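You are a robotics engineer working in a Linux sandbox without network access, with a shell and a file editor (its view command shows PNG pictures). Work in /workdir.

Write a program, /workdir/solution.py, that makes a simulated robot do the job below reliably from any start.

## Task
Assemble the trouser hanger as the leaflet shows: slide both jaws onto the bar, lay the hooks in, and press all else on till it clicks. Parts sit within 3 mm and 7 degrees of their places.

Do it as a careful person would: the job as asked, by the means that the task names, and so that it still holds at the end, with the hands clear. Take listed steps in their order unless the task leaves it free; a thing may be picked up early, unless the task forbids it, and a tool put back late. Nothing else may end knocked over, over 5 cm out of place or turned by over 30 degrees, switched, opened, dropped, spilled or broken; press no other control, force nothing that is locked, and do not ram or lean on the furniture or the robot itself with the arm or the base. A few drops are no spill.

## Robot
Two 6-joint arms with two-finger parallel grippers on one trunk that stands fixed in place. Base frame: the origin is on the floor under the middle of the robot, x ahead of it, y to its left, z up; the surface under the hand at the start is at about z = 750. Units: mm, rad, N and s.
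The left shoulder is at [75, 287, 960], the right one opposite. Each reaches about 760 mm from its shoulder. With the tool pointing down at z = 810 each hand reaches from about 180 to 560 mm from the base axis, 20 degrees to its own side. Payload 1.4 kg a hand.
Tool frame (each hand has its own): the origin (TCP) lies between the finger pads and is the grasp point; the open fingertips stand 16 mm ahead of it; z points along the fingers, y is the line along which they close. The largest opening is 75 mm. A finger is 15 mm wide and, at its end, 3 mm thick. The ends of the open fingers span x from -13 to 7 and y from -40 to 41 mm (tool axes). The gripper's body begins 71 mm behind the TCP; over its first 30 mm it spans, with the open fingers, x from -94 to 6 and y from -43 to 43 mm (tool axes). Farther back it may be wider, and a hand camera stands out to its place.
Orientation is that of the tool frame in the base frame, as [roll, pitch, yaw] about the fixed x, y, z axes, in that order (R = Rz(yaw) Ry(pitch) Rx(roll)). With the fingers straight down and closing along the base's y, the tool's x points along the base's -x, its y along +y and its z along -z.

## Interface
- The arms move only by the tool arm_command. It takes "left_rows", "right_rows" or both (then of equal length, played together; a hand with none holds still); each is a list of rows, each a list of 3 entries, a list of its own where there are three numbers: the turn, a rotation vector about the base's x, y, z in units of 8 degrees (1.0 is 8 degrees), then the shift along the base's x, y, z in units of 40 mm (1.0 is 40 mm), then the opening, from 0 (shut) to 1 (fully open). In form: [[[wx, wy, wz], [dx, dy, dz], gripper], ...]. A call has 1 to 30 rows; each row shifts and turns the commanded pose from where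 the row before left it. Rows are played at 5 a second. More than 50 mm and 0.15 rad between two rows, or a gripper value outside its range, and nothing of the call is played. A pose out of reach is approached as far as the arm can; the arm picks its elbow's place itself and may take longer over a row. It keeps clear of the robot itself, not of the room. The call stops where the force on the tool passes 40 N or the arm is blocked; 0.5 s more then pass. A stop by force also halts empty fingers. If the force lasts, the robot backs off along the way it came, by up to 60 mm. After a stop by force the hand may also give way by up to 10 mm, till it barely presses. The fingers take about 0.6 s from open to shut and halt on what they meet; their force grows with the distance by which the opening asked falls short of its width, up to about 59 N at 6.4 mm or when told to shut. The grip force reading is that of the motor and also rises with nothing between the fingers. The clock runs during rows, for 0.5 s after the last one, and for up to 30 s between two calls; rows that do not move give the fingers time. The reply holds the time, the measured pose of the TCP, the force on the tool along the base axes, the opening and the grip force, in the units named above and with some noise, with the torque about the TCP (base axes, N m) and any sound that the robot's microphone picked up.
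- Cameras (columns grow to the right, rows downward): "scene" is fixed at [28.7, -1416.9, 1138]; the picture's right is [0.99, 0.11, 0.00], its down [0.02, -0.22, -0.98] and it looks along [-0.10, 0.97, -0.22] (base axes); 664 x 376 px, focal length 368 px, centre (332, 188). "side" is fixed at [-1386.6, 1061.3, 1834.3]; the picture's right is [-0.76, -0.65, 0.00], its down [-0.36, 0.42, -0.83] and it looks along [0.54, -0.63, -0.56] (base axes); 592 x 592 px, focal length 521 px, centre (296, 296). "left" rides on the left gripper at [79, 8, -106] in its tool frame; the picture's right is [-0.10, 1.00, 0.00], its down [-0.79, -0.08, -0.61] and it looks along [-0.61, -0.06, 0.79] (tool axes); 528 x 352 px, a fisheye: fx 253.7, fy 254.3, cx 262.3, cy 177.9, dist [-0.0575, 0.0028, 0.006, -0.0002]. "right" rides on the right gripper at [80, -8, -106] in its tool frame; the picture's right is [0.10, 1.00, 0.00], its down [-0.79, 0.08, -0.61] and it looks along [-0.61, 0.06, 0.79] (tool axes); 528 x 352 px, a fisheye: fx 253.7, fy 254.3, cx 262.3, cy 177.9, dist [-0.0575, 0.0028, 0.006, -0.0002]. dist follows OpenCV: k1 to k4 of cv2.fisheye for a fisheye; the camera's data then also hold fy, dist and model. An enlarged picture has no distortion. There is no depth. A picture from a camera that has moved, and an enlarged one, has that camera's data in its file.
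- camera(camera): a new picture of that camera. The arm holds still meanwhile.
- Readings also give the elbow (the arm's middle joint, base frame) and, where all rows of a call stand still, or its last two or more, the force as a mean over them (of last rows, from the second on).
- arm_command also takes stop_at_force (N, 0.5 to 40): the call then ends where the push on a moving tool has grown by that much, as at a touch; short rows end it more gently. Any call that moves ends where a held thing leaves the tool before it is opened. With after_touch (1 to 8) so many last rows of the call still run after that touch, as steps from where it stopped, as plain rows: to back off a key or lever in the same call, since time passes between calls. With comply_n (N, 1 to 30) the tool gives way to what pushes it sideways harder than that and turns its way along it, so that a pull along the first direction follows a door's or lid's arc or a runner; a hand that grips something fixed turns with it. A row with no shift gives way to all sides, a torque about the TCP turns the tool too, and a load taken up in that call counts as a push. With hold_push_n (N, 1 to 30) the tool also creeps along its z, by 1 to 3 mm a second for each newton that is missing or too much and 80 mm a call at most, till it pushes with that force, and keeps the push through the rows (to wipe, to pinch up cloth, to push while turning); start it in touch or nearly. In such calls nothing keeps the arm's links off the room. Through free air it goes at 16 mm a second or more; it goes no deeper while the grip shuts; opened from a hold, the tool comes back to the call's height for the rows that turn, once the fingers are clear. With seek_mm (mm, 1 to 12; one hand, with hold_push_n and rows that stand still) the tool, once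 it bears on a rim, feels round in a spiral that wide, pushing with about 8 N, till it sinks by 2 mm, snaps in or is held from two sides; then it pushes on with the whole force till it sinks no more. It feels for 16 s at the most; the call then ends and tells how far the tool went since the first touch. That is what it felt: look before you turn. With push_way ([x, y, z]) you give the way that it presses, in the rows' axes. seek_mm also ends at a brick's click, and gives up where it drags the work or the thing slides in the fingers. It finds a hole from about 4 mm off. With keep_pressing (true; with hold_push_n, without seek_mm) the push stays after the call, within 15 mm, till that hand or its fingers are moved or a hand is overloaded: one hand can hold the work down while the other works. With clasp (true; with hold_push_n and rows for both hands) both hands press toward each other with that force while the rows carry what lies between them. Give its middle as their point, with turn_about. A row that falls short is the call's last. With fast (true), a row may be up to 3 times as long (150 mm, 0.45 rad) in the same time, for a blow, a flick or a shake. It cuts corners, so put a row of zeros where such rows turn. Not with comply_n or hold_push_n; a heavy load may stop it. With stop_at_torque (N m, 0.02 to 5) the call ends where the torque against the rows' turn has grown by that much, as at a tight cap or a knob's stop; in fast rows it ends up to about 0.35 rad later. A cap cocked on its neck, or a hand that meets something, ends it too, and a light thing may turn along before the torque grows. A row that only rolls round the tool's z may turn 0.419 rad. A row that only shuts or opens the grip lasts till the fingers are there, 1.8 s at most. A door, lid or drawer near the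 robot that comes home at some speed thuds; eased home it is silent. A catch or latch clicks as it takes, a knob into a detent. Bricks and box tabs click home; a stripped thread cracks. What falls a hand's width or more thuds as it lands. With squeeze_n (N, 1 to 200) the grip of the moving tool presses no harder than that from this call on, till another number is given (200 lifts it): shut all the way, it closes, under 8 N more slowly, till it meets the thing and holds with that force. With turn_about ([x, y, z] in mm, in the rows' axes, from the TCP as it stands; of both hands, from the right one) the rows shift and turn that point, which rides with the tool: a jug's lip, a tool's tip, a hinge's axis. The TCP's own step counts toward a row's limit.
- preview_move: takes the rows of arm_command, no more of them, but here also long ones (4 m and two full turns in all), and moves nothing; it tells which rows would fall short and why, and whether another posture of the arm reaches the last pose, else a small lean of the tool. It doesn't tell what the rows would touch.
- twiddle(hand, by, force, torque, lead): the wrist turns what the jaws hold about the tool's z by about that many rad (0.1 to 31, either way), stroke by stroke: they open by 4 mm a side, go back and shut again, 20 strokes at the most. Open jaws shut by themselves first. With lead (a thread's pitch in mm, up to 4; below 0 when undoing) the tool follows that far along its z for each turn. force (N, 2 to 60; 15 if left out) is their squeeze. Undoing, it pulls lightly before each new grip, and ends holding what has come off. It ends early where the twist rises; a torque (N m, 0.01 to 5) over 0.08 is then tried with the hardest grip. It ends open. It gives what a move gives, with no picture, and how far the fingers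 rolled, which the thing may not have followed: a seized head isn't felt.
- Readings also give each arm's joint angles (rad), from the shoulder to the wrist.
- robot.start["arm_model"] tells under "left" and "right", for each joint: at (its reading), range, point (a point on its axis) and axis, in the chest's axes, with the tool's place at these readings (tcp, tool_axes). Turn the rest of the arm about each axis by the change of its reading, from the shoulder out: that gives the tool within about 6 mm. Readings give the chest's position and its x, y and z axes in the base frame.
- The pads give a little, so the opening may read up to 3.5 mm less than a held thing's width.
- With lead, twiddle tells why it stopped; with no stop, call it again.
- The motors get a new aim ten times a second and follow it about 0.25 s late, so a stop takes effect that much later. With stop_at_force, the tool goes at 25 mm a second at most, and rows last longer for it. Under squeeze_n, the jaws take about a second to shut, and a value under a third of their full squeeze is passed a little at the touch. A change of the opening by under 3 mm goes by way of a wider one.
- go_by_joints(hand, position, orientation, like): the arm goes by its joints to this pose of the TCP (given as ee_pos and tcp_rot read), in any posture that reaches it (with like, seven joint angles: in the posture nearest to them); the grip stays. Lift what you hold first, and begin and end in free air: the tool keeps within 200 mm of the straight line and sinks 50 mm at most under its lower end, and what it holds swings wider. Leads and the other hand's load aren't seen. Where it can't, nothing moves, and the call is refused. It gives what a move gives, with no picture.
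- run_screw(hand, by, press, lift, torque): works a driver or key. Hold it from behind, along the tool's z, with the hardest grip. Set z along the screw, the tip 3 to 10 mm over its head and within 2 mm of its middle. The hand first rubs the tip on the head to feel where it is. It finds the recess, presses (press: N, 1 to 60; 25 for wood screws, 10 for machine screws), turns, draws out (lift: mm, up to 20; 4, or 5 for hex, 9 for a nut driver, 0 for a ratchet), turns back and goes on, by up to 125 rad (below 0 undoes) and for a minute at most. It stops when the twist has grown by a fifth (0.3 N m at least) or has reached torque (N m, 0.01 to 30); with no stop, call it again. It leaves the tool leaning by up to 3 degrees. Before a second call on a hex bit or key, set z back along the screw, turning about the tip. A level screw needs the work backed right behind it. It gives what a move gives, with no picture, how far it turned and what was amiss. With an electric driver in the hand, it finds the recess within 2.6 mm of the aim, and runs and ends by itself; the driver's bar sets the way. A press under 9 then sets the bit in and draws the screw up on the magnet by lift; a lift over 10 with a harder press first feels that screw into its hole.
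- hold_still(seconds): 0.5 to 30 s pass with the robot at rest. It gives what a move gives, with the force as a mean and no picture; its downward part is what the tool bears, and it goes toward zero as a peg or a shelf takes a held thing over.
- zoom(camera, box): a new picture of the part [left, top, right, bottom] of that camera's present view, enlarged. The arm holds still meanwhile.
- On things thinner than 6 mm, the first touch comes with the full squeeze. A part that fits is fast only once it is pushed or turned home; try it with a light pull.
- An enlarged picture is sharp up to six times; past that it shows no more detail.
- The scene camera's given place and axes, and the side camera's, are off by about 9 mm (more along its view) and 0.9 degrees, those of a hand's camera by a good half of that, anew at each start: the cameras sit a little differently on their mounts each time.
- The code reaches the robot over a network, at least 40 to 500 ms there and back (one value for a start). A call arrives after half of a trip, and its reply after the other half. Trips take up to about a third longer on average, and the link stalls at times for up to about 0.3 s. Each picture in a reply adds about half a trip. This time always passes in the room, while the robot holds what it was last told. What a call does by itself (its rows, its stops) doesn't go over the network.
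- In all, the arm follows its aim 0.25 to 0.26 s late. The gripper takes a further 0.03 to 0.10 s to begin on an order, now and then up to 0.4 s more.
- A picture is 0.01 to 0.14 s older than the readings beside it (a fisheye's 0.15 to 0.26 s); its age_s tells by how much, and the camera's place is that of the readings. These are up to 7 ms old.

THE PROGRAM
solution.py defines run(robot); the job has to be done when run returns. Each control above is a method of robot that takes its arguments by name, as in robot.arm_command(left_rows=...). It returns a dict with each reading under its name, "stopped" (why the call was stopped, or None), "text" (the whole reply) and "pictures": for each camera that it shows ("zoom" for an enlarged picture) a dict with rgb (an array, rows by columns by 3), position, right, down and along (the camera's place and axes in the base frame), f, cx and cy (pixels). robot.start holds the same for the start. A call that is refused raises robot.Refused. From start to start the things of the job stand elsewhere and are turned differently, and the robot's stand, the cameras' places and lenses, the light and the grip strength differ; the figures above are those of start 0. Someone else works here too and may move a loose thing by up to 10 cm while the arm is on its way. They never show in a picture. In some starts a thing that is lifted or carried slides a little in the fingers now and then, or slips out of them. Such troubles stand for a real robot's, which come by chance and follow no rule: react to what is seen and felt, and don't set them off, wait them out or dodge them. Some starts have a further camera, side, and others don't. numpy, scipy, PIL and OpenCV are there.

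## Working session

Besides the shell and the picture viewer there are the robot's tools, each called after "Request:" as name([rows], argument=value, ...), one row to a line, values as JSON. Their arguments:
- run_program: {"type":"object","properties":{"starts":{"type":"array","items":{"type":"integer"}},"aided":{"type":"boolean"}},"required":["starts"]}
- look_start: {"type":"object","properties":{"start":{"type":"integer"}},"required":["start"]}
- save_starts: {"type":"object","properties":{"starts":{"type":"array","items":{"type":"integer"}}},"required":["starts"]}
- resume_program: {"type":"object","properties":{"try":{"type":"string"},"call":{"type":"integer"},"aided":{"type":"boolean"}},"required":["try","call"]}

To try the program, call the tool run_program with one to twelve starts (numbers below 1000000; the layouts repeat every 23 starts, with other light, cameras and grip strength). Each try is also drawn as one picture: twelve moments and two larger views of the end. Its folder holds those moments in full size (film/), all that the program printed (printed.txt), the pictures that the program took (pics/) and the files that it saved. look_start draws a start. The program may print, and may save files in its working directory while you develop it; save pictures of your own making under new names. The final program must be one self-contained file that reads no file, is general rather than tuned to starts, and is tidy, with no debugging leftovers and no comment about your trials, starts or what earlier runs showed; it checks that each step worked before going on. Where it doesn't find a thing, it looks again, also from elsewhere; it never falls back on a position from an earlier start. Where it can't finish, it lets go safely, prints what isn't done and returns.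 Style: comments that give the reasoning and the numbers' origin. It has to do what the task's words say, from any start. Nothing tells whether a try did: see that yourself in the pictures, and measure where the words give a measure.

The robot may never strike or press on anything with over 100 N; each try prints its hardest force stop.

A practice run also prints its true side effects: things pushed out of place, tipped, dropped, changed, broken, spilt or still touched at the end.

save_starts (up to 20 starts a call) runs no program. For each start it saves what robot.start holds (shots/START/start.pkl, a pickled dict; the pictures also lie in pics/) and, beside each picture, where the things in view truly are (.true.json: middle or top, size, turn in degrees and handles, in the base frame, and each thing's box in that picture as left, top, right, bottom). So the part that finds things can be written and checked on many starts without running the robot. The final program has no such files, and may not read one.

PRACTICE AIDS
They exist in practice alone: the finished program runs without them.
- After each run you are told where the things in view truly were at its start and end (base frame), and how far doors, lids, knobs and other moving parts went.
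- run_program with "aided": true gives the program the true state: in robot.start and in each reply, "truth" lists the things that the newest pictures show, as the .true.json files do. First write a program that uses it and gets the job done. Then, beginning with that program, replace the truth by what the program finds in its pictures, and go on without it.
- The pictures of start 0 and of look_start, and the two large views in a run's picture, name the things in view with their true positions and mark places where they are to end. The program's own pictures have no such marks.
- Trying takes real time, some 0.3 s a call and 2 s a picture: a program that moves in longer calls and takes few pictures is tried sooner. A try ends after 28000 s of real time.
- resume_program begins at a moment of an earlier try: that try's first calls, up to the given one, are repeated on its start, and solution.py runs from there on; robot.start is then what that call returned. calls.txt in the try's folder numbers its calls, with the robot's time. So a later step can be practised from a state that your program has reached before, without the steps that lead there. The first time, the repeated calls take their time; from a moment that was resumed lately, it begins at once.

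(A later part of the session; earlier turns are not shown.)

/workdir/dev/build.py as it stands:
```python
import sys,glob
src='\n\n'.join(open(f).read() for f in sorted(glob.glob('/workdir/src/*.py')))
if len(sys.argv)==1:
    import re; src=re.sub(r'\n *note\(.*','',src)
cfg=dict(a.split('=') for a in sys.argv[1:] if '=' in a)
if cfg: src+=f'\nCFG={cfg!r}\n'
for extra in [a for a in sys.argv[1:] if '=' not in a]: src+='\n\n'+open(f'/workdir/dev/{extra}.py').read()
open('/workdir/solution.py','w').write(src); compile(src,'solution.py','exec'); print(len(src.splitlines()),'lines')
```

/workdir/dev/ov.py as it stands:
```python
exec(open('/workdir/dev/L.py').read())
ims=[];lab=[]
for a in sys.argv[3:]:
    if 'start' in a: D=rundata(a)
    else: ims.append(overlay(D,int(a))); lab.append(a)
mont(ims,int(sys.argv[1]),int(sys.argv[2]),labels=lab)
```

View /workdir/runs/026_start47/film.png

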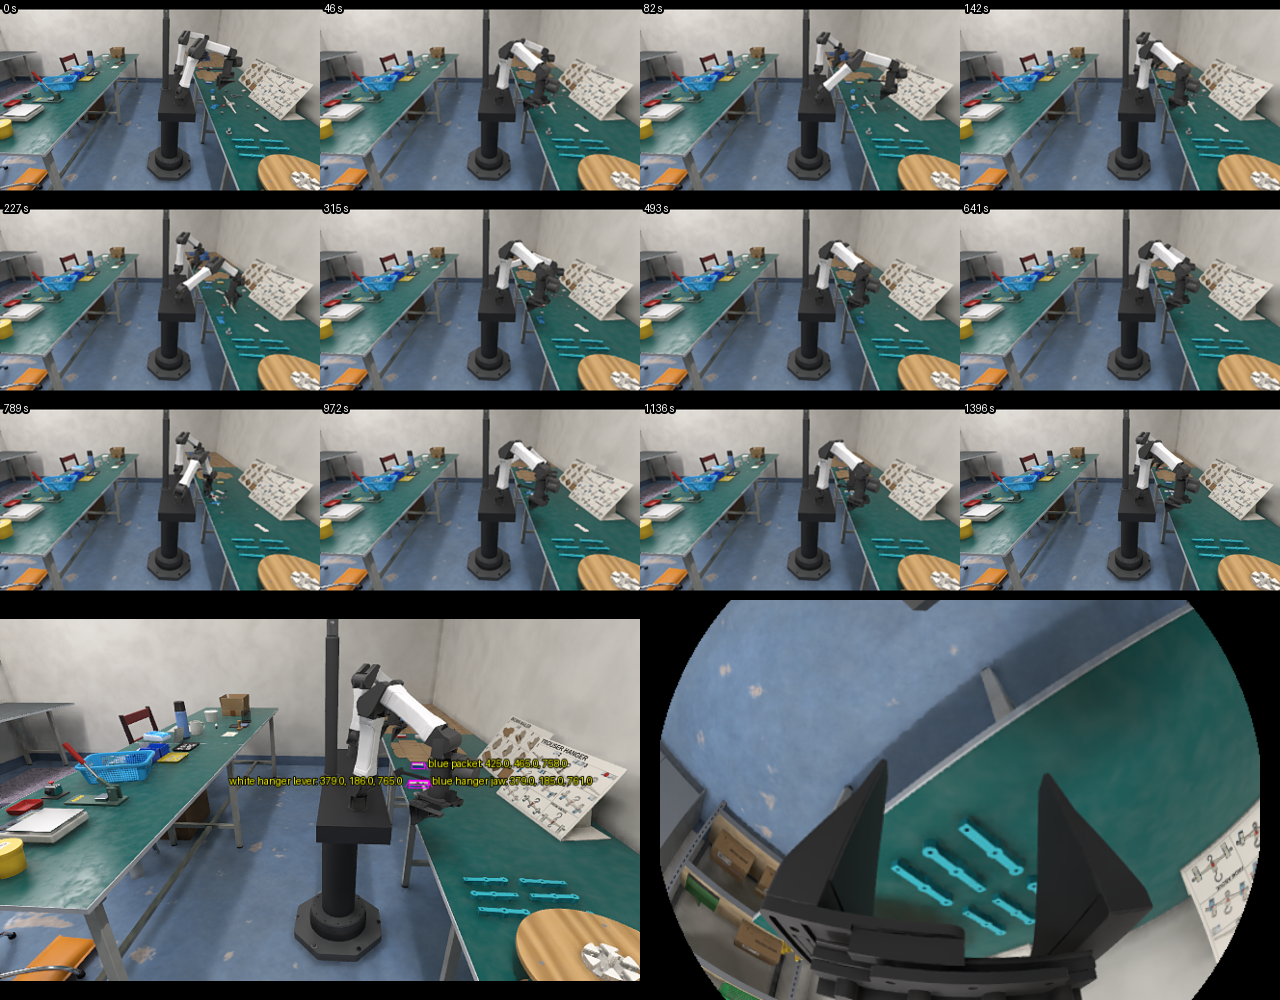

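```bash
cd /workdir && python3 dev/build.py dbg max=2300 && python3 dev/names.py | tail -8
```

```text
2536 lines
undefined set()
unused {'os', 'json', 'truth', '__getattr__', 'run', 'persistent_load', 'persistent_id', '_', '__str__', '_TN'}
bad globals set()
long [635, 1260]
```

Request:
run_program(starts=[12,13,14,15,16,17,18,19,20,21,22,69])

```text
start 12: the program ran to its end; ended at 1737 s after 1153 calls; force stops 0; side effects: none; picture: runs/030_start12/film.png
truly, at the start (base frame, mm): white hanger frame middle [399.0, -9.0, 759.0], turned -89.0 degrees; large grey hook middle [594.0, 203.0, 755.0], turned -14.0 degrees; small grey hook middle [301.0, 66.0, 756.0], turned -42.0 degrees; blue hanger jaw middle [404.0, 312.0, 761.0], turned -14.0 degrees; blue hanger jaw middle [356.0, -219.0, 761.0], turned 82.0 degrees; white neck cover middle [416.0, 443.0, 757.0], turned 116.0 degrees; red size button middle [552.0, 4.0, 755.0], turned 73.0 degrees; black grip pad middle [290.0, 182.0, 754.0], turned 28.0 degrees; white hanger lever middle [275.0, 326.0, 754.0], turned 163.0 degrees; wide steel spring middle [513.0, 40.0, 760.0], turned 175.0 degrees; grey end stop middle [236.0, 146.0, 757.0], turned 6.0 degrees; black grip pad middle [447.0, -456.0, 754.0], turned -111.0 degrees; white hanger lever middle [290.0, -31.0, 754.0], turned 86.0 degrees; grey end stop middle [509.0, -53.0, 757.0], turned -139.0 degrees; teal dryer arm middle [325.0, -509.0, 758.0], turned 2.0 degrees; teal dryer arm middle [325.0, -573.0, 758.0], turned 180.0 degrees
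truly, at the end (base frame, mm): white hanger frame middle [395.0, 61.0, 759.0], turned -91.0 degrees; large grey hook middle [448.0, 60.0, 755.0], turned -92.0 degrees; small grey hook middle [354.0, 62.0, 756.0], turned -92.0 degrees; blue hanger jaw middle [368.0, 180.0, 761.0], turned -89.0 degrees; blue hanger jaw middle [365.0, -56.0, 761.0], turned -91.0 degrees; white neck cover middle [410.0, 61.0, 759.0], turned 89.0 degrees; red size button middle [383.0, 61.0, 767.0], turned 24.0 degrees; white hanger lever middle [368.0, 180.0, 765.0], turned -88.0 degrees; wide steel spring middle [360.0, 180.0, 761.0], turned 92.0 degrees; grey end stop middle [385.0, 216.0, 757.0], turned -91.0 degrees; black grip pad middle [329.0, -55.0, 757.0], turned -91.0 degrees; white hanger lever middle [365.0, -56.0, 765.0], turned -91.0 degrees; wide steel spring middle [357.0, -56.0, 761.0], turned 89.0 degrees; grey end stop middle [381.0, -94.0, 757.0], turned -90.0 degrees; blue packet middle [325.0, 515.0, 758.0], turned -6.0 degrees; teal dryer arm middle [325.0, -509.0, 758.0], turned 2.0 degrees
truly, parts that move: brown mailer right inner wall turns from 90 (shut) to 0 (open) degrees: 0 at the start, 0 to 0 on the way, 0 at the end; brown mailer right wall top turns from 90 (shut) to 0 (open) degrees: 0 at the start, 0 to 0 on the way, 0 at the end
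the frame is no longer where it was
OPEN: []
real 2309 cpu 76

start 13: the program ran to its end; ended at 1303 s after 1136 calls; force stops 0; side effects: none; picture: runs/030_start13/film.png
truly, at the start (base frame, mm): white hanger frame middle [457.0, 40.0, 759.0], turned -90.0 degrees; large grey hook middle [603.0, 153.0, 755.0], turned 177.0 degrees; small grey hook middle [288.0, -45.0, 756.0], turned 153.0 degrees; blue hanger jaw middle [347.0, 98.0, 761.0], turned 84.0 degrees; blue hanger jaw middle [379.0, -72.0, 761.0], turned -176.0 degrees; white neck cover middle [449.0, 428.0, 757.0], turned -171.0 degrees; red size button middle [634.0, -77.0, 755.0], turned 149.0 degrees; black grip pad middle [438.0, 257.0, 754.0], turned -149.0 degrees; white hanger lever middle [333.0, 327.0, 754.0], turned -56.0 degrees; wide steel spring middle [566.0, 47.0, 760.0], turned 89.0 degrees; grey end stop middle [526.0, 270.0, 757.0], turned -63.0 degrees; black grip pad middle [312.0, -140.0, 754.0], turned 110.0 degrees; white hanger lever middle [358.0, -340.0, 754.0], turned 13.0 degrees; wide steel spring middle [508.0, -238.0, 760.0], turned -78.0 degrees; grey end stop middle [515.0, -293.0, 757.0], turned 172.0 degrees; teal dryer arm middle [375.0, -459.0, 758.0], turned 2.0 degrees
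truly, at the end (base frame, mm): white hanger frame middle [365.0, 72.0, 759.0], turned -91.0 degrees; large grey hook middle [418.0, 71.0, 755.0], turned -91.0 degrees; small grey hook middle [324.0, 73.0, 756.0], turned -91.0 degrees; blue hanger jaw middle [339.0, 190.0, 761.0], turned -89.0 degrees; blue hanger jaw middle [335.0, -47.0, 761.0], turned -89.0 degrees; white neck cover middle [380.0, 72.0, 759.0], turned 89.0 degrees; red size button middle [353.0, 72.0, 767.0], turned 130.0 degrees; black grip pad middle [303.0, 190.0, 757.0], turned -88.0 degrees; white hanger lever middle [339.0, 190.0, 765.0], turned -89.0 degrees; wide steel spring middle [331.0, 190.0, 761.0], turned 90.0 degrees; grey end stop middle [355.0, 227.0, 757.0], turned -92.0 degrees; black grip pad middle [299.0, -47.0, 757.0], turned 91.0 degrees; white hanger lever middle [335.0, -47.0, 765.0], turned -89.0 degrees; wide steel spring middle [327.0, -47.0, 761.0], turned -89.0 degrees; grey end stop middle [350.0, -83.0, 757.0], turned -94.0 degrees; teal dryer arm middle [375.0, -459.0, 758.0], turned 2.0 degrees
OPEN: []
real 1888 cpu 75

start 14: the program ran to its end; ended at 1726 s after 1323 calls; force stops 0; side effects: none; picture: runs/030_start14/film.png
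truly, at the start (base frame, mm): white hanger frame middle [447.0, 134.0, 759.0], turned 174.0 degrees; large grey hook middle [577.0, 281.0, 755.0], turned 44.0 degrees; small grey hook middle [567.0, -76.0, 756.0], turned 92.0 degrees; blue hanger jaw middle [315.0, 368.0, 761.0], turned 172.0 degrees; blue hanger jaw middle [452.0, -86.0, 761.0], turned -175.0 degrees; white neck cover middle [583.0, 457.0, 757.0], turned 90.0 degrees; red size button middle [339.0, -134.0, 755.0], turned -154.0 degrees; black grip pad middle [494.0, 332.0, 754.0], turned -83.0 degrees; white hanger lever middle [442.0, 440.0, 754.0], turned 24.0 degrees; wide steel spring middle [432.0, 214.0, 760.0], turned -19.0 degrees; grey end stop middle [381.0, 321.0, 757.0], turned -23.0 degrees; black grip pad middle [598.0, -179.0, 754.0], turned -41.0 degrees; white hanger lever middle [308.0, -246.0, 754.0], turned -93.0 degrees; wide steel spring middle [378.0, -62.0, 760.0], turned -75.0 degrees; grey end stop middle [255.0, 23.0, 757.0], turned 73.0 degrees; teal dryer arm middle [325.0, -409.0, 758.0], turned 2.0 degrees
truly, at the end (base frame, mm): white hanger frame middle [337.0, 73.0, 759.0], turned 80.0 degrees; large grey hook middle [457.0, 270.0, 755.0], turned 45.0 degrees; small grey hook middle [377.0, 66.0, 756.0], turned 80.0 degrees; blue hanger jaw middle [315.0, 368.0, 761.0], turned 172.0 degrees; blue hanger jaw middle [452.0, -86.0, 761.0], turned -175.0 degrees; white neck cover middle [583.0, 457.0, 757.0], turned 90.0 degrees; red size button middle [339.0, -134.0, 755.0], turned -154.0 degrees; black grip pad middle [494.0, 332.0, 754.0], turned -83.0 degrees; white hanger lever middle [442.0, 440.0, 754.0], turned 24.0 degrees; wide steel spring middle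 [432.0, 214.0, 760.0], turned -19.0 degrees; grey end stop middle [375.0, 327.0, 757.0], turned -30.0 degrees; black grip pad middle [598.0, -179.0, 754.0], turned -41.0 degrees; white hanger lever middle [308.0, -246.0, 754.0], turned -93.0 degrees; wide steel spring middle [378.0, -62.0, 760.0], turned -75.0 degrees; grey end stop middle [255.0, 23.0, 757.0], turned 73.0 degrees; teal dryer arm middle [325.0, -473.0, 758.0], turned 180.0 degrees
truly, parts that move: brown mailer right inner wall turns from 90 (shut) to 0 (open) degrees: 0 at the start, 0 to 0 on the way, 0 at the end; brown mailer right wall top turns from 90 (shut) to 0 (open) degrees: 0 at the start, 0 to 0 on the way, 0 at the end
OPEN: ['large hook', 'button', 'neck cover', 'jaw on the left', 'jaw on the right', 'pad on the left', 'pad on the right', 'end stop on the left', 'end stop on the right', 'lever on the left', 'lever on the right', 'spring on the left', 'spring on the right']
real 2324 cpu 272

start 15: the program ran to its end; ended at 1365 s after 1191 calls; force stops 0; side effects: none; picture: runs/030_start15/film.png
truly, at the start (base frame, mm): white hanger frame middle [457.0, 90.0, 759.0], turned -90.0 degrees; large grey hook middle [573.0, 244.0, 755.0], turned 131.0 degrees; small grey hook middle [474.0, -152.0, 756.0], turned -84.0 degrees; blue hanger jaw middle [356.0, 371.0, 761.0], turned -123.0 degrees; blue hanger jaw middle [608.0, -35.0, 761.0], turned 2.0 degrees; white neck cover middle [328.0, 229.0, 757.0], turned -51.0 degrees; red size button middle [461.0, -273.0, 755.0], turned -123.0 degrees; black grip pad middle [359.0, 91.0, 754.0], turned 56.0 degrees; white hanger lever middle [503.0, 485.0, 754.0], turned 93.0 degrees; wide steel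 spring middle [515.0, 370.0, 760.0], turned 5.0 degrees; grey end stop middle [522.0, 152.0, 757.0], turned 154.0 degrees; black grip pad middle [588.0, 108.0, 754.0], turned 2.0 degrees; white hanger lever middle [663.0, -207.0, 754.0], turned -178.0 degrees; wide steel spring middle [334.0, 30.0, 760.0], turned 26.0 degrees; grey end stop middle [300.0, 87.0, 757.0], turned 95.0 degrees; teal dryer arm middle [375.0, -409.0, 758.0], turned 2.0 degrees
truly, at the end (base frame, mm): white hanger frame middle [390.0, -67.0, 759.0], turned -100.0 degrees; large grey hook middle [442.0, -77.0, 755.0], turned -101.0 degrees; small grey hook middle [350.0, -60.0, 756.0], turned -100.0 degrees; blue hanger jaw middle [383.0, 54.0, 761.0], turned -100.0 degrees; blue hanger jaw middle [342.0, -179.0, 761.0], turned -98.0 degrees; white neck cover middle [405.0, -69.0, 759.0], turned -100.0 degrees; red size button middle [378.0, -65.0, 767.0], turned 124.0 degrees; black grip pad middle [306.0, -174.0, 757.0], turned 82.0 degrees; white hanger lever middle [383.0, 54.0, 765.0], turned -100.0 degrees; wide steel spring middle [375.0, 56.0, 761.0], turned 80.0 degrees; grey end stop middle [405.0, 88.0, 757.0], turned 78.0 degrees; white hanger lever middle [342.0, -179.0, 765.0], turned -98.0 degrees; wide steel spring middle [334.0, -178.0, 761.0], turned -99.0 degrees; grey end stop middle [351.0, -217.0, 757.0], turned 83.0 degrees; teal dryer arm middle [375.0, -473.0, 758.0], turned 180.0 degrees; teal dryer arm middle [375.0, -409.0, 758.0], turned 2.0 degrees
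OPEN: []
real 1939 cpu 75

start 16: the program ran to its end; ended at 1846 s after 1373 calls; force stops 0; side effects: none; picture: runs/030_start16/film.png
truly, at the start (base frame, mm): white hanger frame middle [422.0, 86.0, 759.0], turned -92.0 degrees; large grey hook middle [537.0, 46.0, 755.0], turned -39.0 degrees; small grey hook middle [308.0, -191.0, 756.0], turned -52.0 degrees; blue hanger jaw middle [475.0, 326.0, 761.0], turned 2.0 degrees; blue hanger jaw middle [399.0, -339.0, 761.0], turned 108.0 degrees; white neck cover middle [251.0, 340.0, 757.0], turned -5.0 degrees; red size button middle [318.0, -87.0, 755.0], turned 104.0 degrees; black grip pad middle [263.0, 383.0, 754.0], turned -158.0 degrees; white hanger lever middle [325.0, 316.0, 754.0], turned -20.0 degrees; wide steel spring middle [475.0, 412.0, 760.0], turned -65.0 degrees; grey end stop middle [572.0, 500.0, 757.0], turned 136.0 degrees; black grip pad middle [573.0, -129.0, 754.0], turned 66.0 degrees; white hanger lever middle [493.0, -165.0, 754.0], turned 102.0 degrees; wide steel spring middle [413.0, -270.0, 760.0], turned 96.0 degrees; grey end stop middle [323.0, 118.0, 757.0], turned -29.0 degrees; teal dryer arm middle [325.0, -409.0, 758.0], turned 2.0 degrees
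truly, at the end (base frame, mm): white hanger frame middle [395.0, -67.0, 759.0], turned -90.0 degrees; large grey hook middle [448.0, -66.0, 755.0], turned -89.0 degrees; small grey hook middle [355.0, -68.0, 756.0], turned -88.0 degrees; blue hanger jaw middle [367.0, 44.0, 761.0], turned -92.0 degrees; blue hanger jaw middle [366.0, -184.0, 761.0], turned -90.0 degrees; white neck cover middle [410.0, -67.0, 759.0], turned -90.0 degrees; red size button middle [383.0, -67.0, 767.0], turned -28.0 degrees; white hanger lever middle [325.0, 316.0, 754.0], turned -20.0 degrees; wide steel spring middle [475.0, 412.0, 760.0], turned -65.0 degrees; grey end stop middle [572.0, 500.0, 757.0], turned 136.0 degrees; black grip pad middle [573.0, -129.0, 754.0], turned 66.0 degrees; white hanger lever middle [493.0, -165.0, 754.0], turned 102.0 degrees; wide steel spring middle [413.0, -270.0, 760.0], turned 96.0 degrees; teal dryer arm middle [325.0, -473.0, 758.0], turned 180.0 degrees; teal dryer arm middle [325.0, -409.0, 758.0], turned 2.0 degrees; teal dryer arm middle [325.0, -537.0, 758.0], turned -2.0 degrees
truly, parts that move: brown mailer right inner wall turns from 90 (shut) to 0 (open) degrees: 0 at the start, 0 to 0 on the way, 0 at the end
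no way to move the pad
the pad is no longer where it was
the pad is not to be found
the pad is not to be found
the pad is not to be found
the pad is not to be found
the pad is not to be found
the pad is not to be found
the pad is not to be found
the pad is not to be found
OPEN: ['pad on the left', 'pad on the right', 'end stop on the left', 'end stop on the right', 'lever on the left', 'lever on the right', 'spring on the left', 'spring on the right']
real 2603 cpu 195

start 17: the program ran to its end; ended at 1492 s after 1160 calls; force stops 0; side effects: none; picture: runs/030_start17/film.png
truly, at the start (base frame, mm): white hanger frame middle [453.0, -55.0, 759.0], turned -91.0 degrees; large grey hook middle [556.0, 60.0, 755.0], turned -6.0 degrees; small grey hook middle [570.0, -126.0, 756.0], turned 105.0 degrees; blue hanger jaw middle [314.0, 51.0, 761.0], turned 45.0 degrees; blue hanger jaw middle [381.0, -345.0, 761.0], turned 60.0 degrees; white neck cover middle [506.0, 245.0, 757.0], turned -15.0 degrees; red size button middle [313.0, -428.0, 755.0], turned -79.0 degrees; black grip pad middle [512.0, 160.0, 754.0], turned -88.0 degrees; white hanger lever middle [333.0, 151.0, 754.0], turned -112.0 degrees; wide steel spring middle [334.0, 262.0, 760.0], turned -18.0 degrees; grey end stop middle [350.0, -82.0, 757.0], turned -145.0 degrees; black grip pad middle [368.0, -247.0, 754.0], turned 107.0 degrees; white hanger lever middle [633.0, -381.0, 754.0], turned 48.0 degrees; wide steel spring middle [293.0, -119.0, 760.0], turned 99.0 degrees; grey end stop middle [382.0, -150.0, 757.0], turned 84.0 degrees; teal dryer arm middle [375.0, -559.0, 758.0], turned 2.0 degrees
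truly, at the end (base frame, mm): white hanger frame middle [430.0, 66.0, 759.0], turned -91.0 degrees; large grey hook middle [483.0, 63.0, 755.0], turned -93.0 degrees; small grey hook middle [390.0, 66.0, 756.0], turned -91.0 degrees; blue hanger jaw middle [405.0, 184.0, 761.0], turned -89.0 degrees; blue hanger jaw middle [400.0, -53.0, 761.0], turned -91.0 degrees; white neck cover middle [446.0, 65.0, 759.0], turned -91.0 degrees; red size button middle [418.0, 66.0, 767.0], turned -20.0 degrees; black grip pad middle [369.0, 184.0, 757.0], turned -87.0 degrees; white hanger lever middle [405.0, 184.0, 765.0], turned -89.0 degrees; wide steel spring middle [397.0, 184.0, 761.0], turned -89.0 degrees; grey end stop middle [422.0, 221.0, 757.0], turned 90.0 degrees; black grip pad middle [364.0, -52.0, 757.0], turned 88.0 degrees; white hanger lever middle [400.0, -53.0, 765.0], turned -91.0 degrees; wide steel spring middle [392.0, -53.0, 761.0], turned 89.0 degrees; grey end stop middle [415.0, -89.0, 757.0], turned 91.0 degrees; blue packet middle [375.0, 465.0, 758.0], turned -6.0 degrees
truly, parts that move: brown mailer right inner wall turns from 90 (shut) to 0 (open) degrees: 0 at the start, 0 to 0 on the way, 0 at the end
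the button has been moved
OPEN: []
real 2092 cpu 79

start 18: the program ran to its end; ended at 1530 s after 1294 calls; force stops 0; side effects: none; picture: runs/030_start18/film.png
truly, at the start (base frame, mm): white hanger frame middle [454.0, -114.0, 759.0], turned -87.0 degrees; large grey hook middle [581.0, 53.0, 755.0], turned -60.0 degrees; small grey hook middle [331.0, -244.0, 756.0], turned 170.0 degrees; blue hanger jaw middle [593.0, 214.0, 761.0], turned -133.0 degrees; blue hanger jaw middle [468.0, -523.0, 761.0], turned -153.0 degrees; white neck cover middle [386.0, 97.0, 757.0], turned -29.0 degrees; red size button middle [607.0, -233.0, 755.0], turned -44.0 degrees; black grip pad middle [362.0, 29.0, 754.0], turned 14.0 degrees; white hanger lever middle [317.0, -34.0, 754.0], turned -94.0 degrees; wide steel spring middle [614.0, -135.0, 760.0], turned 149.0 degrees; grey end stop middle [461.0, 84.0, 757.0], turned 160.0 degrees; black grip pad middle [558.0, -521.0, 754.0], turned -67.0 degrees; white hanger lever middle [354.0, -498.0, 754.0], turned 114.0 degrees; wide steel spring middle [273.0, -308.0, 760.0], turned -93.0 degrees; grey end stop middle [348.0, -313.0, 757.0], turned -84.0 degrees; blue packet middle [375.0, 415.0, 758.0], turned -6.0 degrees
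truly, at the end (base frame, mm): white hanger frame middle [397.0, 58.0, 759.0], turned -82.0 degrees; large grey hook middle [450.0, 66.0, 755.0], turned -81.0 degrees; small grey hook middle [358.0, 52.0, 756.0], turned -81.0 degrees; blue hanger jaw middle [352.0, 170.0, 761.0], turned -82.0 degrees; blue hanger jaw middle [387.0, -64.0, 761.0], turned -80.0 degrees; white neck cover middle [412.0, 60.0, 759.0], turned 99.0 degrees; red size button middle [385.0, 56.0, 767.0], turned 161.0 degrees; black grip pad middle [317.0, 165.0, 757.0], turned 98.0 degrees; white hanger lever middle [352.0, 170.0, 765.0], turned -82.0 degrees; wide steel spring middle [345.0, 169.0, 761.0], turned -82.0 degrees; grey end stop middle [362.0, 209.0, 757.0], turned 97.0 degrees; black grip pad middle [352.0, -70.0, 757.0], turned -79.0 degrees; white hanger lever middle [387.0, -64.0, 765.0], turned -80.0 degrees; wide steel spring middle [379.0, -65.0, 761.0], turned -80.0 degrees; grey end stop middle [408.0, -97.0, 757.0], turned 98.0 degrees; blue packet middle [375.0, 415.0, 758.0], turned -6.0 degrees
OPEN: []
real 2096 cpu 79

start 19: the program ran to its end; ended at 1810 s after 1282 calls; force stops 0; side effects: none; picture: runs/030_start19/film.png
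truly, at the start (base frame, mm): white hanger frame middle [529.0, 102.0, 759.0], turned -86.0 degrees; large grey hook middle [395.0, 242.0, 755.0], turned -21.0 degrees; small grey hook middle [667.0, 25.0, 756.0], turned 88.0 degrees; blue hanger jaw middle [398.0, 31.0, 761.0], turned 164.0 degrees; blue hanger jaw middle [508.0, -142.0, 761.0], turned 179.0 degrees; white neck cover middle [686.0, 127.0, 757.0], turned 110.0 degrees; red size button middle [435.0, -147.0, 755.0], turned 56.0 degrees; black grip pad middle [678.0, 234.0, 754.0], turned 177.0 degrees; white hanger lever middle [686.0, 322.0, 754.0], turned -120.0 degrees; wide steel spring middle [561.0, 514.0, 760.0], turned 162.0 degrees; grey end stop middle [405.0, 114.0, 757.0], turned -176.0 degrees; black grip pad middle [328.0, -206.0, 754.0], turned -32.0 degrees; white hanger lever middle [548.0, -249.0, 754.0], turned 47.0 degrees; wide steel spring middle [448.0, -349.0, 760.0], turned -67.0 degrees; grey end stop middle [507.0, -337.0, 757.0], turned 65.0 degrees; teal dryer arm middle [425.0, -459.0, 758.0], turned 2.0 degrees
truly, at the end (base frame, mm): white hanger frame middle [395.0, -68.0, 759.0], turned -89.0 degrees; large grey hook middle [448.0, -67.0, 755.0], turned -90.0 degrees; small grey hook middle [355.0, -68.0, 756.0], turned -90.0 degrees; blue hanger jaw middle [366.0, 50.0, 761.0], turned -88.0 degrees; blue hanger jaw middle [368.0, -187.0, 761.0], turned -90.0 degrees; white neck cover middle [411.0, -68.0, 759.0], turned 91.0 degrees; red size button middle [383.0, -68.0, 767.0], turned 61.0 degrees; white hanger lever middle [366.0, 50.0, 765.0], turned -88.0 degrees; wide steel spring middle [358.0, 50.0, 761.0], turned 92.0 degrees; grey end stop middle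 [382.0, 87.0, 757.0], turned 90.0 degrees; black grip pad middle [332.0, -187.0, 757.0], turned -91.0 degrees; white hanger lever middle [368.0, -187.0, 765.0], turned -90.0 degrees; wide steel spring middle [360.0, -187.0, 761.0], turned -90.0 degrees; grey end stop middle [385.0, -223.0, 757.0], turned 88.0 degrees; teal dryer arm middle [425.0, -459.0, 758.0], turned 2.0 degrees; teal dryer arm middle [425.0, -523.0, 758.0], turned 180.0 degrees
truly, parts that move: brown mailer right inner wall turns from 90 (shut) to 0 (open) degrees: 0 at the start, 0 to 0 on the way, 0 at the end; brown mailer right front ear turns from 90 (shut) to 0 (open) degrees: -0 at the start, -0 to -0 on the way, -0 at the end
OPEN: []
real 2336 cpu 78

start 20: the program ran to its end; ended at 1369 s after 1117 calls; force stops 0; side effects: none; picture: runs/030_start20/film.png
truly, at the start (base frame, mm): white hanger frame middle [496.0, 13.0, 759.0], turned -92.0 degrees; large grey hook middle [377.0, 21.0, 755.0], turned 39.0 degrees; small grey hook middle [577.0, -306.0, 756.0], turned -80.0 degrees; blue hanger jaw middle [400.0, 368.0, 761.0], turned 53.0 degrees; blue hanger jaw middle [406.0, -211.0, 761.0], turned -120.0 degrees; white neck cover middle [617.0, 235.0, 757.0], turned -130.0 degrees; red size button middle [642.0, -223.0, 755.0], turned 170.0 degrees; black grip pad middle [359.0, 163.0, 754.0], turned 48.0 degrees; white hanger lever middle [612.0, 330.0, 754.0], turned 120.0 degrees; wide steel spring middle [484.0, 242.0, 760.0], turned 90.0 degrees; grey end stop middle [632.0, 180.0, 757.0], turned 126.0 degrees; black grip pad middle [545.0, -232.0, 754.0], turned 34.0 degrees; white hanger lever middle [518.0, -415.0, 754.0], turned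 -44.0 degrees; wide steel spring middle [438.0, -292.0, 760.0], turned -105.0 degrees; grey end stop middle [330.0, -263.0, 757.0], turned 115.0 degrees; teal dryer arm middle [425.0, -509.0, 758.0], turned 2.0 degrees
truly, at the end (base frame, mm): white hanger frame middle [396.0, -3.0, 759.0], turned -90.0 degrees; large grey hook middle [450.0, -2.0, 755.0], turned -89.0 degrees; small grey hook middle [356.0, -3.0, 756.0], turned -91.0 degrees; blue hanger jaw middle [368.0, 116.0, 761.0], turned -91.0 degrees; blue hanger jaw middle [369.0, -119.0, 761.0], turned -90.0 degrees; white neck cover middle [412.0, -3.0, 759.0], turned -90.0 degrees; red size button middle [384.0, -3.0, 767.0], turned -152.0 degrees; white hanger lever middle [368.0, 116.0, 765.0], turned -91.0 degrees; wide steel spring middle [360.0, 116.0, 761.0], turned 89.0 degrees; grey end stop middle [384.0, 152.0, 757.0], turned 89.0 degrees; black grip pad middle [333.0, -119.0, 757.0], turned -91.0 degrees; white hanger lever middle [369.0, -119.0, 765.0], turned -90.0 degrees; wide steel spring middle [361.0, -119.0, 761.0], turned -90.0 degrees; grey end stop middle [384.0, -158.0, 757.0], turned -88.0 degrees; teal dryer arm middle [425.0, -509.0, 758.0], turned 2.0 degrees; blue packet middle [425.0, 515.0, 758.0], turned -6.0 degrees
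truly, parts that move: brown mailer right front ear turns from 90 (shut) to 0 (open) degrees: -0 at the start, -0 to -0 on the way, -0 at the end
OPEN: []
real 1892 cpu 71

start 21: the program ran to its end; ended at 1305 s after 1123 calls; force stops 0; side effects: none; picture: runs/030_start21/film.png
truly, at the start (base frame, mm): white hanger frame middle [497.0, 42.0, 759.0], turned -87.0 degrees; large grey hook middle [631.0, 147.0, 755.0], turned -39.0 degrees; small grey hook middle [597.0, -199.0, 756.0], turned -123.0 degrees; blue hanger jaw middle [401.0, 35.0, 761.0], turned 22.0 degrees; blue hanger jaw middle [407.0, -223.0, 761.0], turned 97.0 degrees; white neck cover middle [497.0, 290.0, 757.0], turned 39.0 degrees; red size button middle [489.0, -247.0, 755.0], turned 11.0 degrees; black grip pad middle [610.0, 61.0, 754.0], turned 74.0 degrees; white hanger lever middle [596.0, 287.0, 754.0], turned -64.0 degrees; wide steel spring middle [366.0, 167.0, 760.0], turned 121.0 degrees; grey end stop middle [403.0, -58.0, 757.0], turned 35.0 degrees; black grip pad middle [424.0, -433.0, 754.0], turned -155.0 degrees; white hanger lever middle [581.0, -392.0, 754.0], turned -18.0 degrees; wide steel spring middle [655.0, -334.0, 760.0], turned -157.0 degrees; grey end stop middle [343.0, -335.0, 757.0], turned -120.0 degrees; blue packet middle [425.0, 515.0, 758.0], turned -6.0 degrees
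truly, at the end (base frame, mm): white hanger frame middle [393.0, -67.0, 759.0], turned -89.0 degrees; large grey hook middle [446.0, -65.0, 755.0], turned -88.0 degrees; small grey hook middle [352.0, -67.0, 756.0], turned -89.0 degrees; blue hanger jaw middle [363.0, 51.0, 761.0], turned -90.0 degrees; blue hanger jaw middle [366.0, -186.0, 761.0], turned -91.0 degrees; white neck cover middle [408.0, -67.0, 759.0], turned 91.0 degrees; red size button middle [381.0, -67.0, 767.0], turned 40.0 degrees; black grip pad middle [327.0, 51.0, 757.0], turned 90.0 degrees; white hanger lever middle [363.0, 51.0, 765.0], turned -90.0 degrees; wide steel spring middle [355.0, 51.0, 761.0], turned 91.0 degrees; grey end stop middle [379.0, 88.0, 757.0], turned 90.0 degrees; black grip pad middle [330.0, -185.0, 757.0], turned -92.0 degrees; white hanger lever middle [366.0, -186.0, 765.0], turned -90.0 degrees; wide steel spring middle [358.0, -186.0, 761.0], turned -89.0 degrees; grey end stop middle [382.0, -222.0, 757.0], turned -88.0 degrees; teal dryer arm middle [425.0, -509.0, 758.0], turned 2.0 degrees
OPEN: []
real 1876 cpu 69

start 22: the program ran to its end; ended at 1403 s after 1300 calls; force stops 0; side effects: none; picture: runs/030_start22/film.png
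truly, at the start (base frame, mm): white hanger frame middle [495.0, -66.0, 759.0], turned -92.0 degrees; large grey hook middle [353.0, 302.0, 755.0], turned 40.0 degrees; small grey hook middle [649.0, 108.0, 756.0], turned 60.0 degrees; blue hanger jaw middle [345.0, 197.0, 761.0], turned 96.0 degrees; blue hanger jaw middle [405.0, -451.0, 761.0], turned 80.0 degrees; white neck cover middle [519.0, 336.0, 757.0], turned 7.0 degrees; red size button middle [356.0, -100.0, 755.0], turned -55.0 degrees; black grip pad middle [631.0, 35.0, 754.0], turned -62.0 degrees; white hanger lever middle [576.0, 187.0, 754.0], turned 77.0 degrees; wide steel spring middle [314.0, 74.0, 760.0], turned 81.0 degrees; grey end stop middle [415.0, 390.0, 757.0], turned -32.0 degrees; black grip pad middle [375.0, -18.0, 754.0], turned 123.0 degrees; white hanger lever middle [421.0, -303.0, 754.0], turned -21.0 degrees; wide steel spring middle [607.0, -168.0, 760.0], turned 9.0 degrees; grey end stop middle [646.0, -365.0, 757.0], turned 156.0 degrees; teal dryer arm middle [375.0, -509.0, 758.0], turned 2.0 degrees
truly, at the end (base frame, mm): white hanger frame middle [366.0, -82.0, 759.0], turned -89.0 degrees; large grey hook middle [419.0, -81.0, 755.0], turned -88.0 degrees; small grey hook middle [326.0, -83.0, 756.0], turned -89.0 degrees; blue hanger jaw middle [336.0, 38.0, 761.0], turned -89.0 degrees; blue hanger jaw middle [341.0, -201.0, 761.0], turned -91.0 degrees; white neck cover middle [382.0, -82.0, 759.0], turned 91.0 degrees; red size button middle [354.0, -82.0, 767.0], turned -62.0 degrees; white hanger lever middle [336.0, 38.0, 765.0], turned -89.0 degrees; wide steel spring middle [328.0, 38.0, 761.0], turned 91.0 degrees; grey end stop middle [351.0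, 73.0, 757.0], turned -86.0 degrees; black grip pad middle [305.0, -200.0, 757.0], turned 89.0 degrees; white hanger lever middle [341.0, -201.0, 765.0], turned -90.0 degrees; wide steel spring middle [333.0, -200.0, 761.0], turned 90.0 degrees; grey end stop middle [358.0, -237.0, 757.0], turned -90.0 degrees; blue packet middle [375.0, 515.0, 758.0], turned -6.0 degrees; teal dryer arm middle [375.0, -509.0, 758.0], turned 2.0 degrees
truly, parts that move: brown mailer right inner wall turns from 90 (shut) to 0 (open) degrees: 0 at the start, 0 to 0 on the way, 0 at the end; brown mailer right front ear turns from 90 (shut) to 0 (open) degrees: -0 at the start, -0 to -0 on the way, -0 at the end
the button is no longer where it was
OPEN: []
real 2046 cpu 82

start 69: the program ran to its end; ended at 1611 s after 1280 calls; force stops 0; side effects: none; picture: runs/030_start69/film.png
truly, at the start (base frame, mm): white hanger frame middle [492.0, -20.0, 759.0], turned 85.0 degrees; large grey hook middle [349.0, 369.0, 755.0], turned 65.0 degrees; small grey hook middle [382.0, -195.0, 756.0], turned 105.0 degrees; blue hanger jaw middle [330.0, 40.0, 761.0], turned -174.0 degrees; blue hanger jaw middle [537.0, -311.0, 761.0], turned 38.0 degrees; white neck cover middle [412.0, 288.0, 757.0], turned -19.0 degrees; red size button middle [635.0, -211.0, 755.0], turned 176.0 degrees; black grip pad middle [462.0, 201.0, 754.0], turned 168.0 degrees; white hanger lever middle [496.0, 295.0, 754.0], turned 161.0 degrees; wide steel spring middle [572.0, 129.0, 760.0], turned -24.0 degrees; grey end stop middle [389.0, 51.0, 757.0], turned 164.0 degrees; black grip pad middle [430.0, -435.0, 754.0], turned 99.0 degrees; white hanger lever middle [419.0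, -296.0, 754.0], turned 130.0 degrees; wide steel spring middle [621.0, -113.0, 760.0], turned 156.0 degrees; grey end stop middle [659.0, 16.0, 757.0], turned -68.0 degrees; blue packet middle [375.0, 515.0, 758.0], turned -6.0 degrees
truly, at the end (base frame, mm): white hanger frame middle [403.0, 66.0, 759.0], turned -91.0 degrees; large grey hook middle [456.0, 64.0, 755.0], turned -91.0 degrees; small grey hook middle [363.0, 67.0, 756.0], turned -93.0 degrees; blue hanger jaw middle [378.0, 184.0, 761.0], turned -90.0 degrees; blue hanger jaw middle [373.0, -51.0, 761.0], turned -93.0 degrees; white neck cover middle [419.0, 66.0, 759.0], turned -91.0 degrees; red size button middle [391.0, 66.0, 767.0], turned -161.0 degrees; black grip pad middle [342.0, 184.0, 757.0], turned -88.0 degrees; white hanger lever middle [378.0, 184.0, 765.0], turned -89.0 degrees; wide steel spring middle [370.0, 184.0, 761.0], turned -89.0 degrees; grey end stop middle [394.0, 221.0, 757.0], turned 89.0 degrees; black grip pad middle [337.0, -49.0, 757.0], turned 87.0 degrees; white hanger lever middle [373.0, -51.0, 765.0], turned -93.0 degrees; wide steel spring middle [365.0, -50.0, 761.0], turned -93.0 degrees; grey end stop middle [388.0, -89.0, 757.0], turned -89.0 degrees; blue packet middle [375.0, 515.0, 758.0], turned -6.0 degrees
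the jaw is no longer where it was
the spring is no longer where it was
OPEN: []
real 2272 cpu 84
```

```bash
cd /workdir; grep -E ">> (pick|set_down|insert|move_frame)|SETBACK" runs/030_start14/log.txt | cut -c1-150 | head -20; echo; dev/lg 030_start16 | grep -n "" | awk -F: '/SETBACK no way/{n=$1} {a[$1]=$0} END{for(i=n-14;i<n+26;i++) print a[i]}' | cut -d: -f2- | cut -c1-200
```

```text
[139 p107 127s] >> move_frame
[139 p107 127s] >> pick frame <left hold(68, 0, 3, 90, 16) lean 0 cost 1.0 at [445. 145.] 175>
[160 p111 168s] >> set_down <left hold(68, 0, 3, 90, 16) lean 0 cost 0.9 at [350.  70.] 80>
[173 p114 186s] >> pick small hook <right hold(0, -10, 3, 0, 14) lean 20 cost 3.0 at [536. -78.] 91>
[188 p118 212s] >> set_down <right hold(0, -10, 3, 0, 14) lean 20 cost 2.2 at [436.  26.] 150>
[200 p120 228s] >> pick small hook <left hold(0, -46, 3, 0, 36) lean 0 cost 0.4 at [437.  26.] 150>
[214 p124 252s] >> insert small hook <left hold(0, -46, 3, 0, 36) lean 0 cost 0.3 at [349.  72.] 80>
[303 p148 373s] >> pick end stop <left hold(0, 0, 5, 90, 20) lean 0 cost 0.2 at [383. 317.] 157>
[319 p152 398s] >> set_down <left hold(0, 0, 5, 90, 20) lean 0 cost 0.2 at [375. 325.] 180>
[330 p154 412s] >> pick end stop <left hold(0, 0, 5, 90, 20) lean 0 cost 0.2 at [370. 325.] -180>
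[343 p158 432s] >> set_down <left hold(0, 0, 5, 90, 20) lean 0 cost 0.2 at [375. 325.] 180>
[354 p160 446s] >> pick end stop <left hold(0, 0, 5, 90, 20) lean 0 cost 0.2 at [374. 326.] 178>
[372 p164 472s] >> set_down <left hold(0, 0, 5, 90, 20) lean 0 cost 0.2 at [375. 325.] 180>
[384 p166 486s] >> pick end stop <left hold(0, 0, 5, 90, 20) lean 0 cost 0.2 at [372. 325.] -180>
[400 p170 509s] >> set_down <left hold(0, 0, 5, 90, 20) lean 0 cost 0.2 at [375. 325.] 180>
[411 p172 523s] >> pick end stop <left hold(0, 0, 5, 90, 20) lean 0 cost 0.2 at [373. 325.] -179>
[426 p176 544s] >> set_down <left hold(0, 0, 5, 90, 20) lean 0 cost 0.2 at [375. 325.] 180>
[437 p178 558s] >> pick end stop <left hold(0, 0, 5, 90, 20) lean 0 cost 0.2 at [372. 327.] -179>
[452 p182 578s] >> set_down <left hold(0, 0, 5, 90, 20) lean 0 cost 0.2 at [375. 325.] 150>
[464 p185 593s] >> pick end stop <left hold(0, 0, 5, 90, 20) lean 0 cost 0.2 at [372. 326.] 151>

[535 p215] pressed 10 [-0.53 -0.07 1.27]
[536 p215] pressed 14 [-0.03 -0.02 1.18]
[539 p216] fit sight_hanger frame 0.55/789 [0.01 0.78 -1.17] [0.2 1. 0.8]
[539 p216] fit sight_hanger jaw 0.35/353 [-0.15 0.14 0.05] [0.1 -0. 0.8]
[539 p216] fit sits pad 0.33/112 [-0.2 0.5 0.51] [0.7 -0.2 0.6]
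[539 p216] sits pad on the left 0.69 [2.75 -2.77 5.47] [-2.03 -2.73 -0.76]
[539 p216] >> reexamine pad on the left
[542 p217] fit sight_hanger frame 0.54/908 [-1.28 0.47 -0.41] [-0.1 0.1 -0.9]
[542 p217] fit sight_hanger jaw 0.29/494 [-0.26 0.14 0.01] [-0. -0. 0.6]
[542 p217] fit sits pad 0.24/125 [0.01 0.32 0.37] [0.6 -0.1 0.4]
[542 p217] sits pad on the left 0.7 [5.16 -0.14 1.59] [0.83 1.16 0.87]
[542 p217] >> look_for pad
[553 p226] comb []
[564 p235] comb [(np.float64(0.79), 'pad', True, array([432., 96., 758.])), (np.float64(0.75), 'pad', True, array([370., 205., 750
[564 p235] SETBACK no way to move the pad
[564 p235] >> look_for pad
[574 p243] comb [(np.float64(0.75), 'pad', True, array([444., 91., 760.]))]
[574 p243] >> move_frame
[574 p243] >> pick frame <left lean 0 cost 1.0 at [407. 87.] -96>
[579 p246] fit sight_hanger frame 0.59/1447 [-2.32 -0.24 0.28] [-0.7 0.1 0.3]
[579 p246] fit sight_hanger jaw 0.35/389 [0.17 0. 0. ] [0.1 -0. 0. ]
[579 p246] fit sight_hanger jaw 0.19/215 [0. 0. 0.] [-0. -0. 0.]
[581 p247] fit sight_hanger frame 0.56/1191 [-0.7 -0.06 0.19] [-0.7 0.2 -0.1]
[581 p247] fit sight_hanger jaw 0.34/394 [0.12 -0.01 0. ] [0.1 -0. 0.1]
[581 p247] fit sight_hanger jaw 0.00/83 [0.03 -0. 0. ] [-0. 0. 0.]
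[587 p248] fit refit frame 0.62/102 [0.61 0.15 0.13] [0.4 -0.1 0. ]
[587 p248] fit refit frame 0.61/102 [-0.72 0.25 0.5 ] [0.3 0.1 0. ]
[587 p248] >> set_down <left lean 0 cost 1.1 at [380. -70.] -90>
[600 p252] fit sight_hanger frame 0.58/1459 [-1.97 -0.59 0.35] [-0.6 -0.2 -0.1]
[600 p252] fit sight_hanger jaw 0.32/388 [0.22 -0.16 0. ] [0. 0. -0.7]
[600 p252] fit sight_hanger jaw 0.30/188 [0.16 -0. 0. ] [-0. 0. 0.1]
[600 p252] >> pick pad <left lean 0 cost 0.3 at [445. 92.] -94>
[604 p254] fit locate pad 0.00/115 [0. 0. -0.] [0. 0. 0.]
[604 p254] SETBACK the pad is no longer where it was
[604 p254] >> look_for pad
[614 p262] comb []
[623 p269] comb []
[636 p280] comb []
[647 p287] comb []
[693 p305] SETBACK the pad is not to be found
```

```bash
cd /workdir && dev/lg 030_start16 490 539 | grep -v "fit sight_jaw" | cut -c1-110;  python3 dev/ov.py 3 500 030_start16 211 213 215 216 217 225
```

```text
[490 p206] fit sight_hanger jaw 0.49/178 [-0.01 -0.01 0.01] [-0. -0. 0.1]
[494 p207] fit sight_hanger frame 0.68/633 [0.68 1.35 -1. ] [0.4 0.6 -0.3]
[494 p207] fit sight_hanger jaw 0.37/175 [0.31 -0. 0. ] [-0. 0. -0.3]
[497 p208] fit sight_hanger frame 0.68/640 [0.47 1.11 -1.48] [0.5 0.6 -0.1]
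[497 p208] fit sight_hanger jaw 0.38/177 [0.32 -0.01 -0. ] [-0. 0. -0.3]
[501 p209] fit sight_hanger frame 0.65/663 [0.12 1.13 -1.92] [0.7 0.8 0.1]
[501 p209] fit sight_hanger jaw 0.42/178 [0.19 0.06 0.01] [-0.1 -0. -0.1]
[504 p209] aligned [0.38 0.25 4.56]
[508 p209] entered [0.08 0.23 4.56]
[508 p209] RIM
[509 p210] fit sight_hanger frame 0.72/630 [0.28 1.42 -1.09] [0.7 1.2 -0.3]
[513 p211] fit sight_hanger frame 0.67/628 [-0.16 0.15 -1.18] [0.7 1.1 -0. ]
[517 p212] fit sight_hanger frame 0.63/625 [0.78 1.04 -1.36] [0.7 1.1 -0.5]
[521 p213] fit sight_hanger frame 0.67/634 [0.58 2.04 -1.6 ] [0.8 1.3 -0.3]
[525 p214] fit sight_hanger frame 0.54/631 [-0.44 -0.05 0.05] [-0. 1. -0.1]
[529 p215] fit sight_hanger frame 0.55/631 [0.48 0.07 0.19] [-0. 1. -0.1]
[529 p215] aligned [-0.37 0.61 2.76]
[533 p215] entered [0.22 -0.18 1.28]
[534 p215] pressed 4 [0.11 -0.09 1.28]
[535 p215] pressed 10 [-0.53 -0.07 1.27]
[536 p215] pressed 14 [-0.03 -0.02 1.18]
[539 p216] fit sight_hanger frame 0.55/789 [0.01 0.78 -1.17] [0.2 1. 0.8]
[539 p216] fit sight_hanger jaw 0.35/353 [-0.15 0.14 0.05] [0.1 -0. 0.8]
[539 p216] fit sits pad 0.33/112 [-0.2 0.5 0.51] [0.7 -0.2 0.6]
[539 p216] sits pad on the left 0.69 [2.75 -2.77 5.47] [-2.03 -2.73 -0.76]
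[539 p216] >> reexamine pad on the left
```

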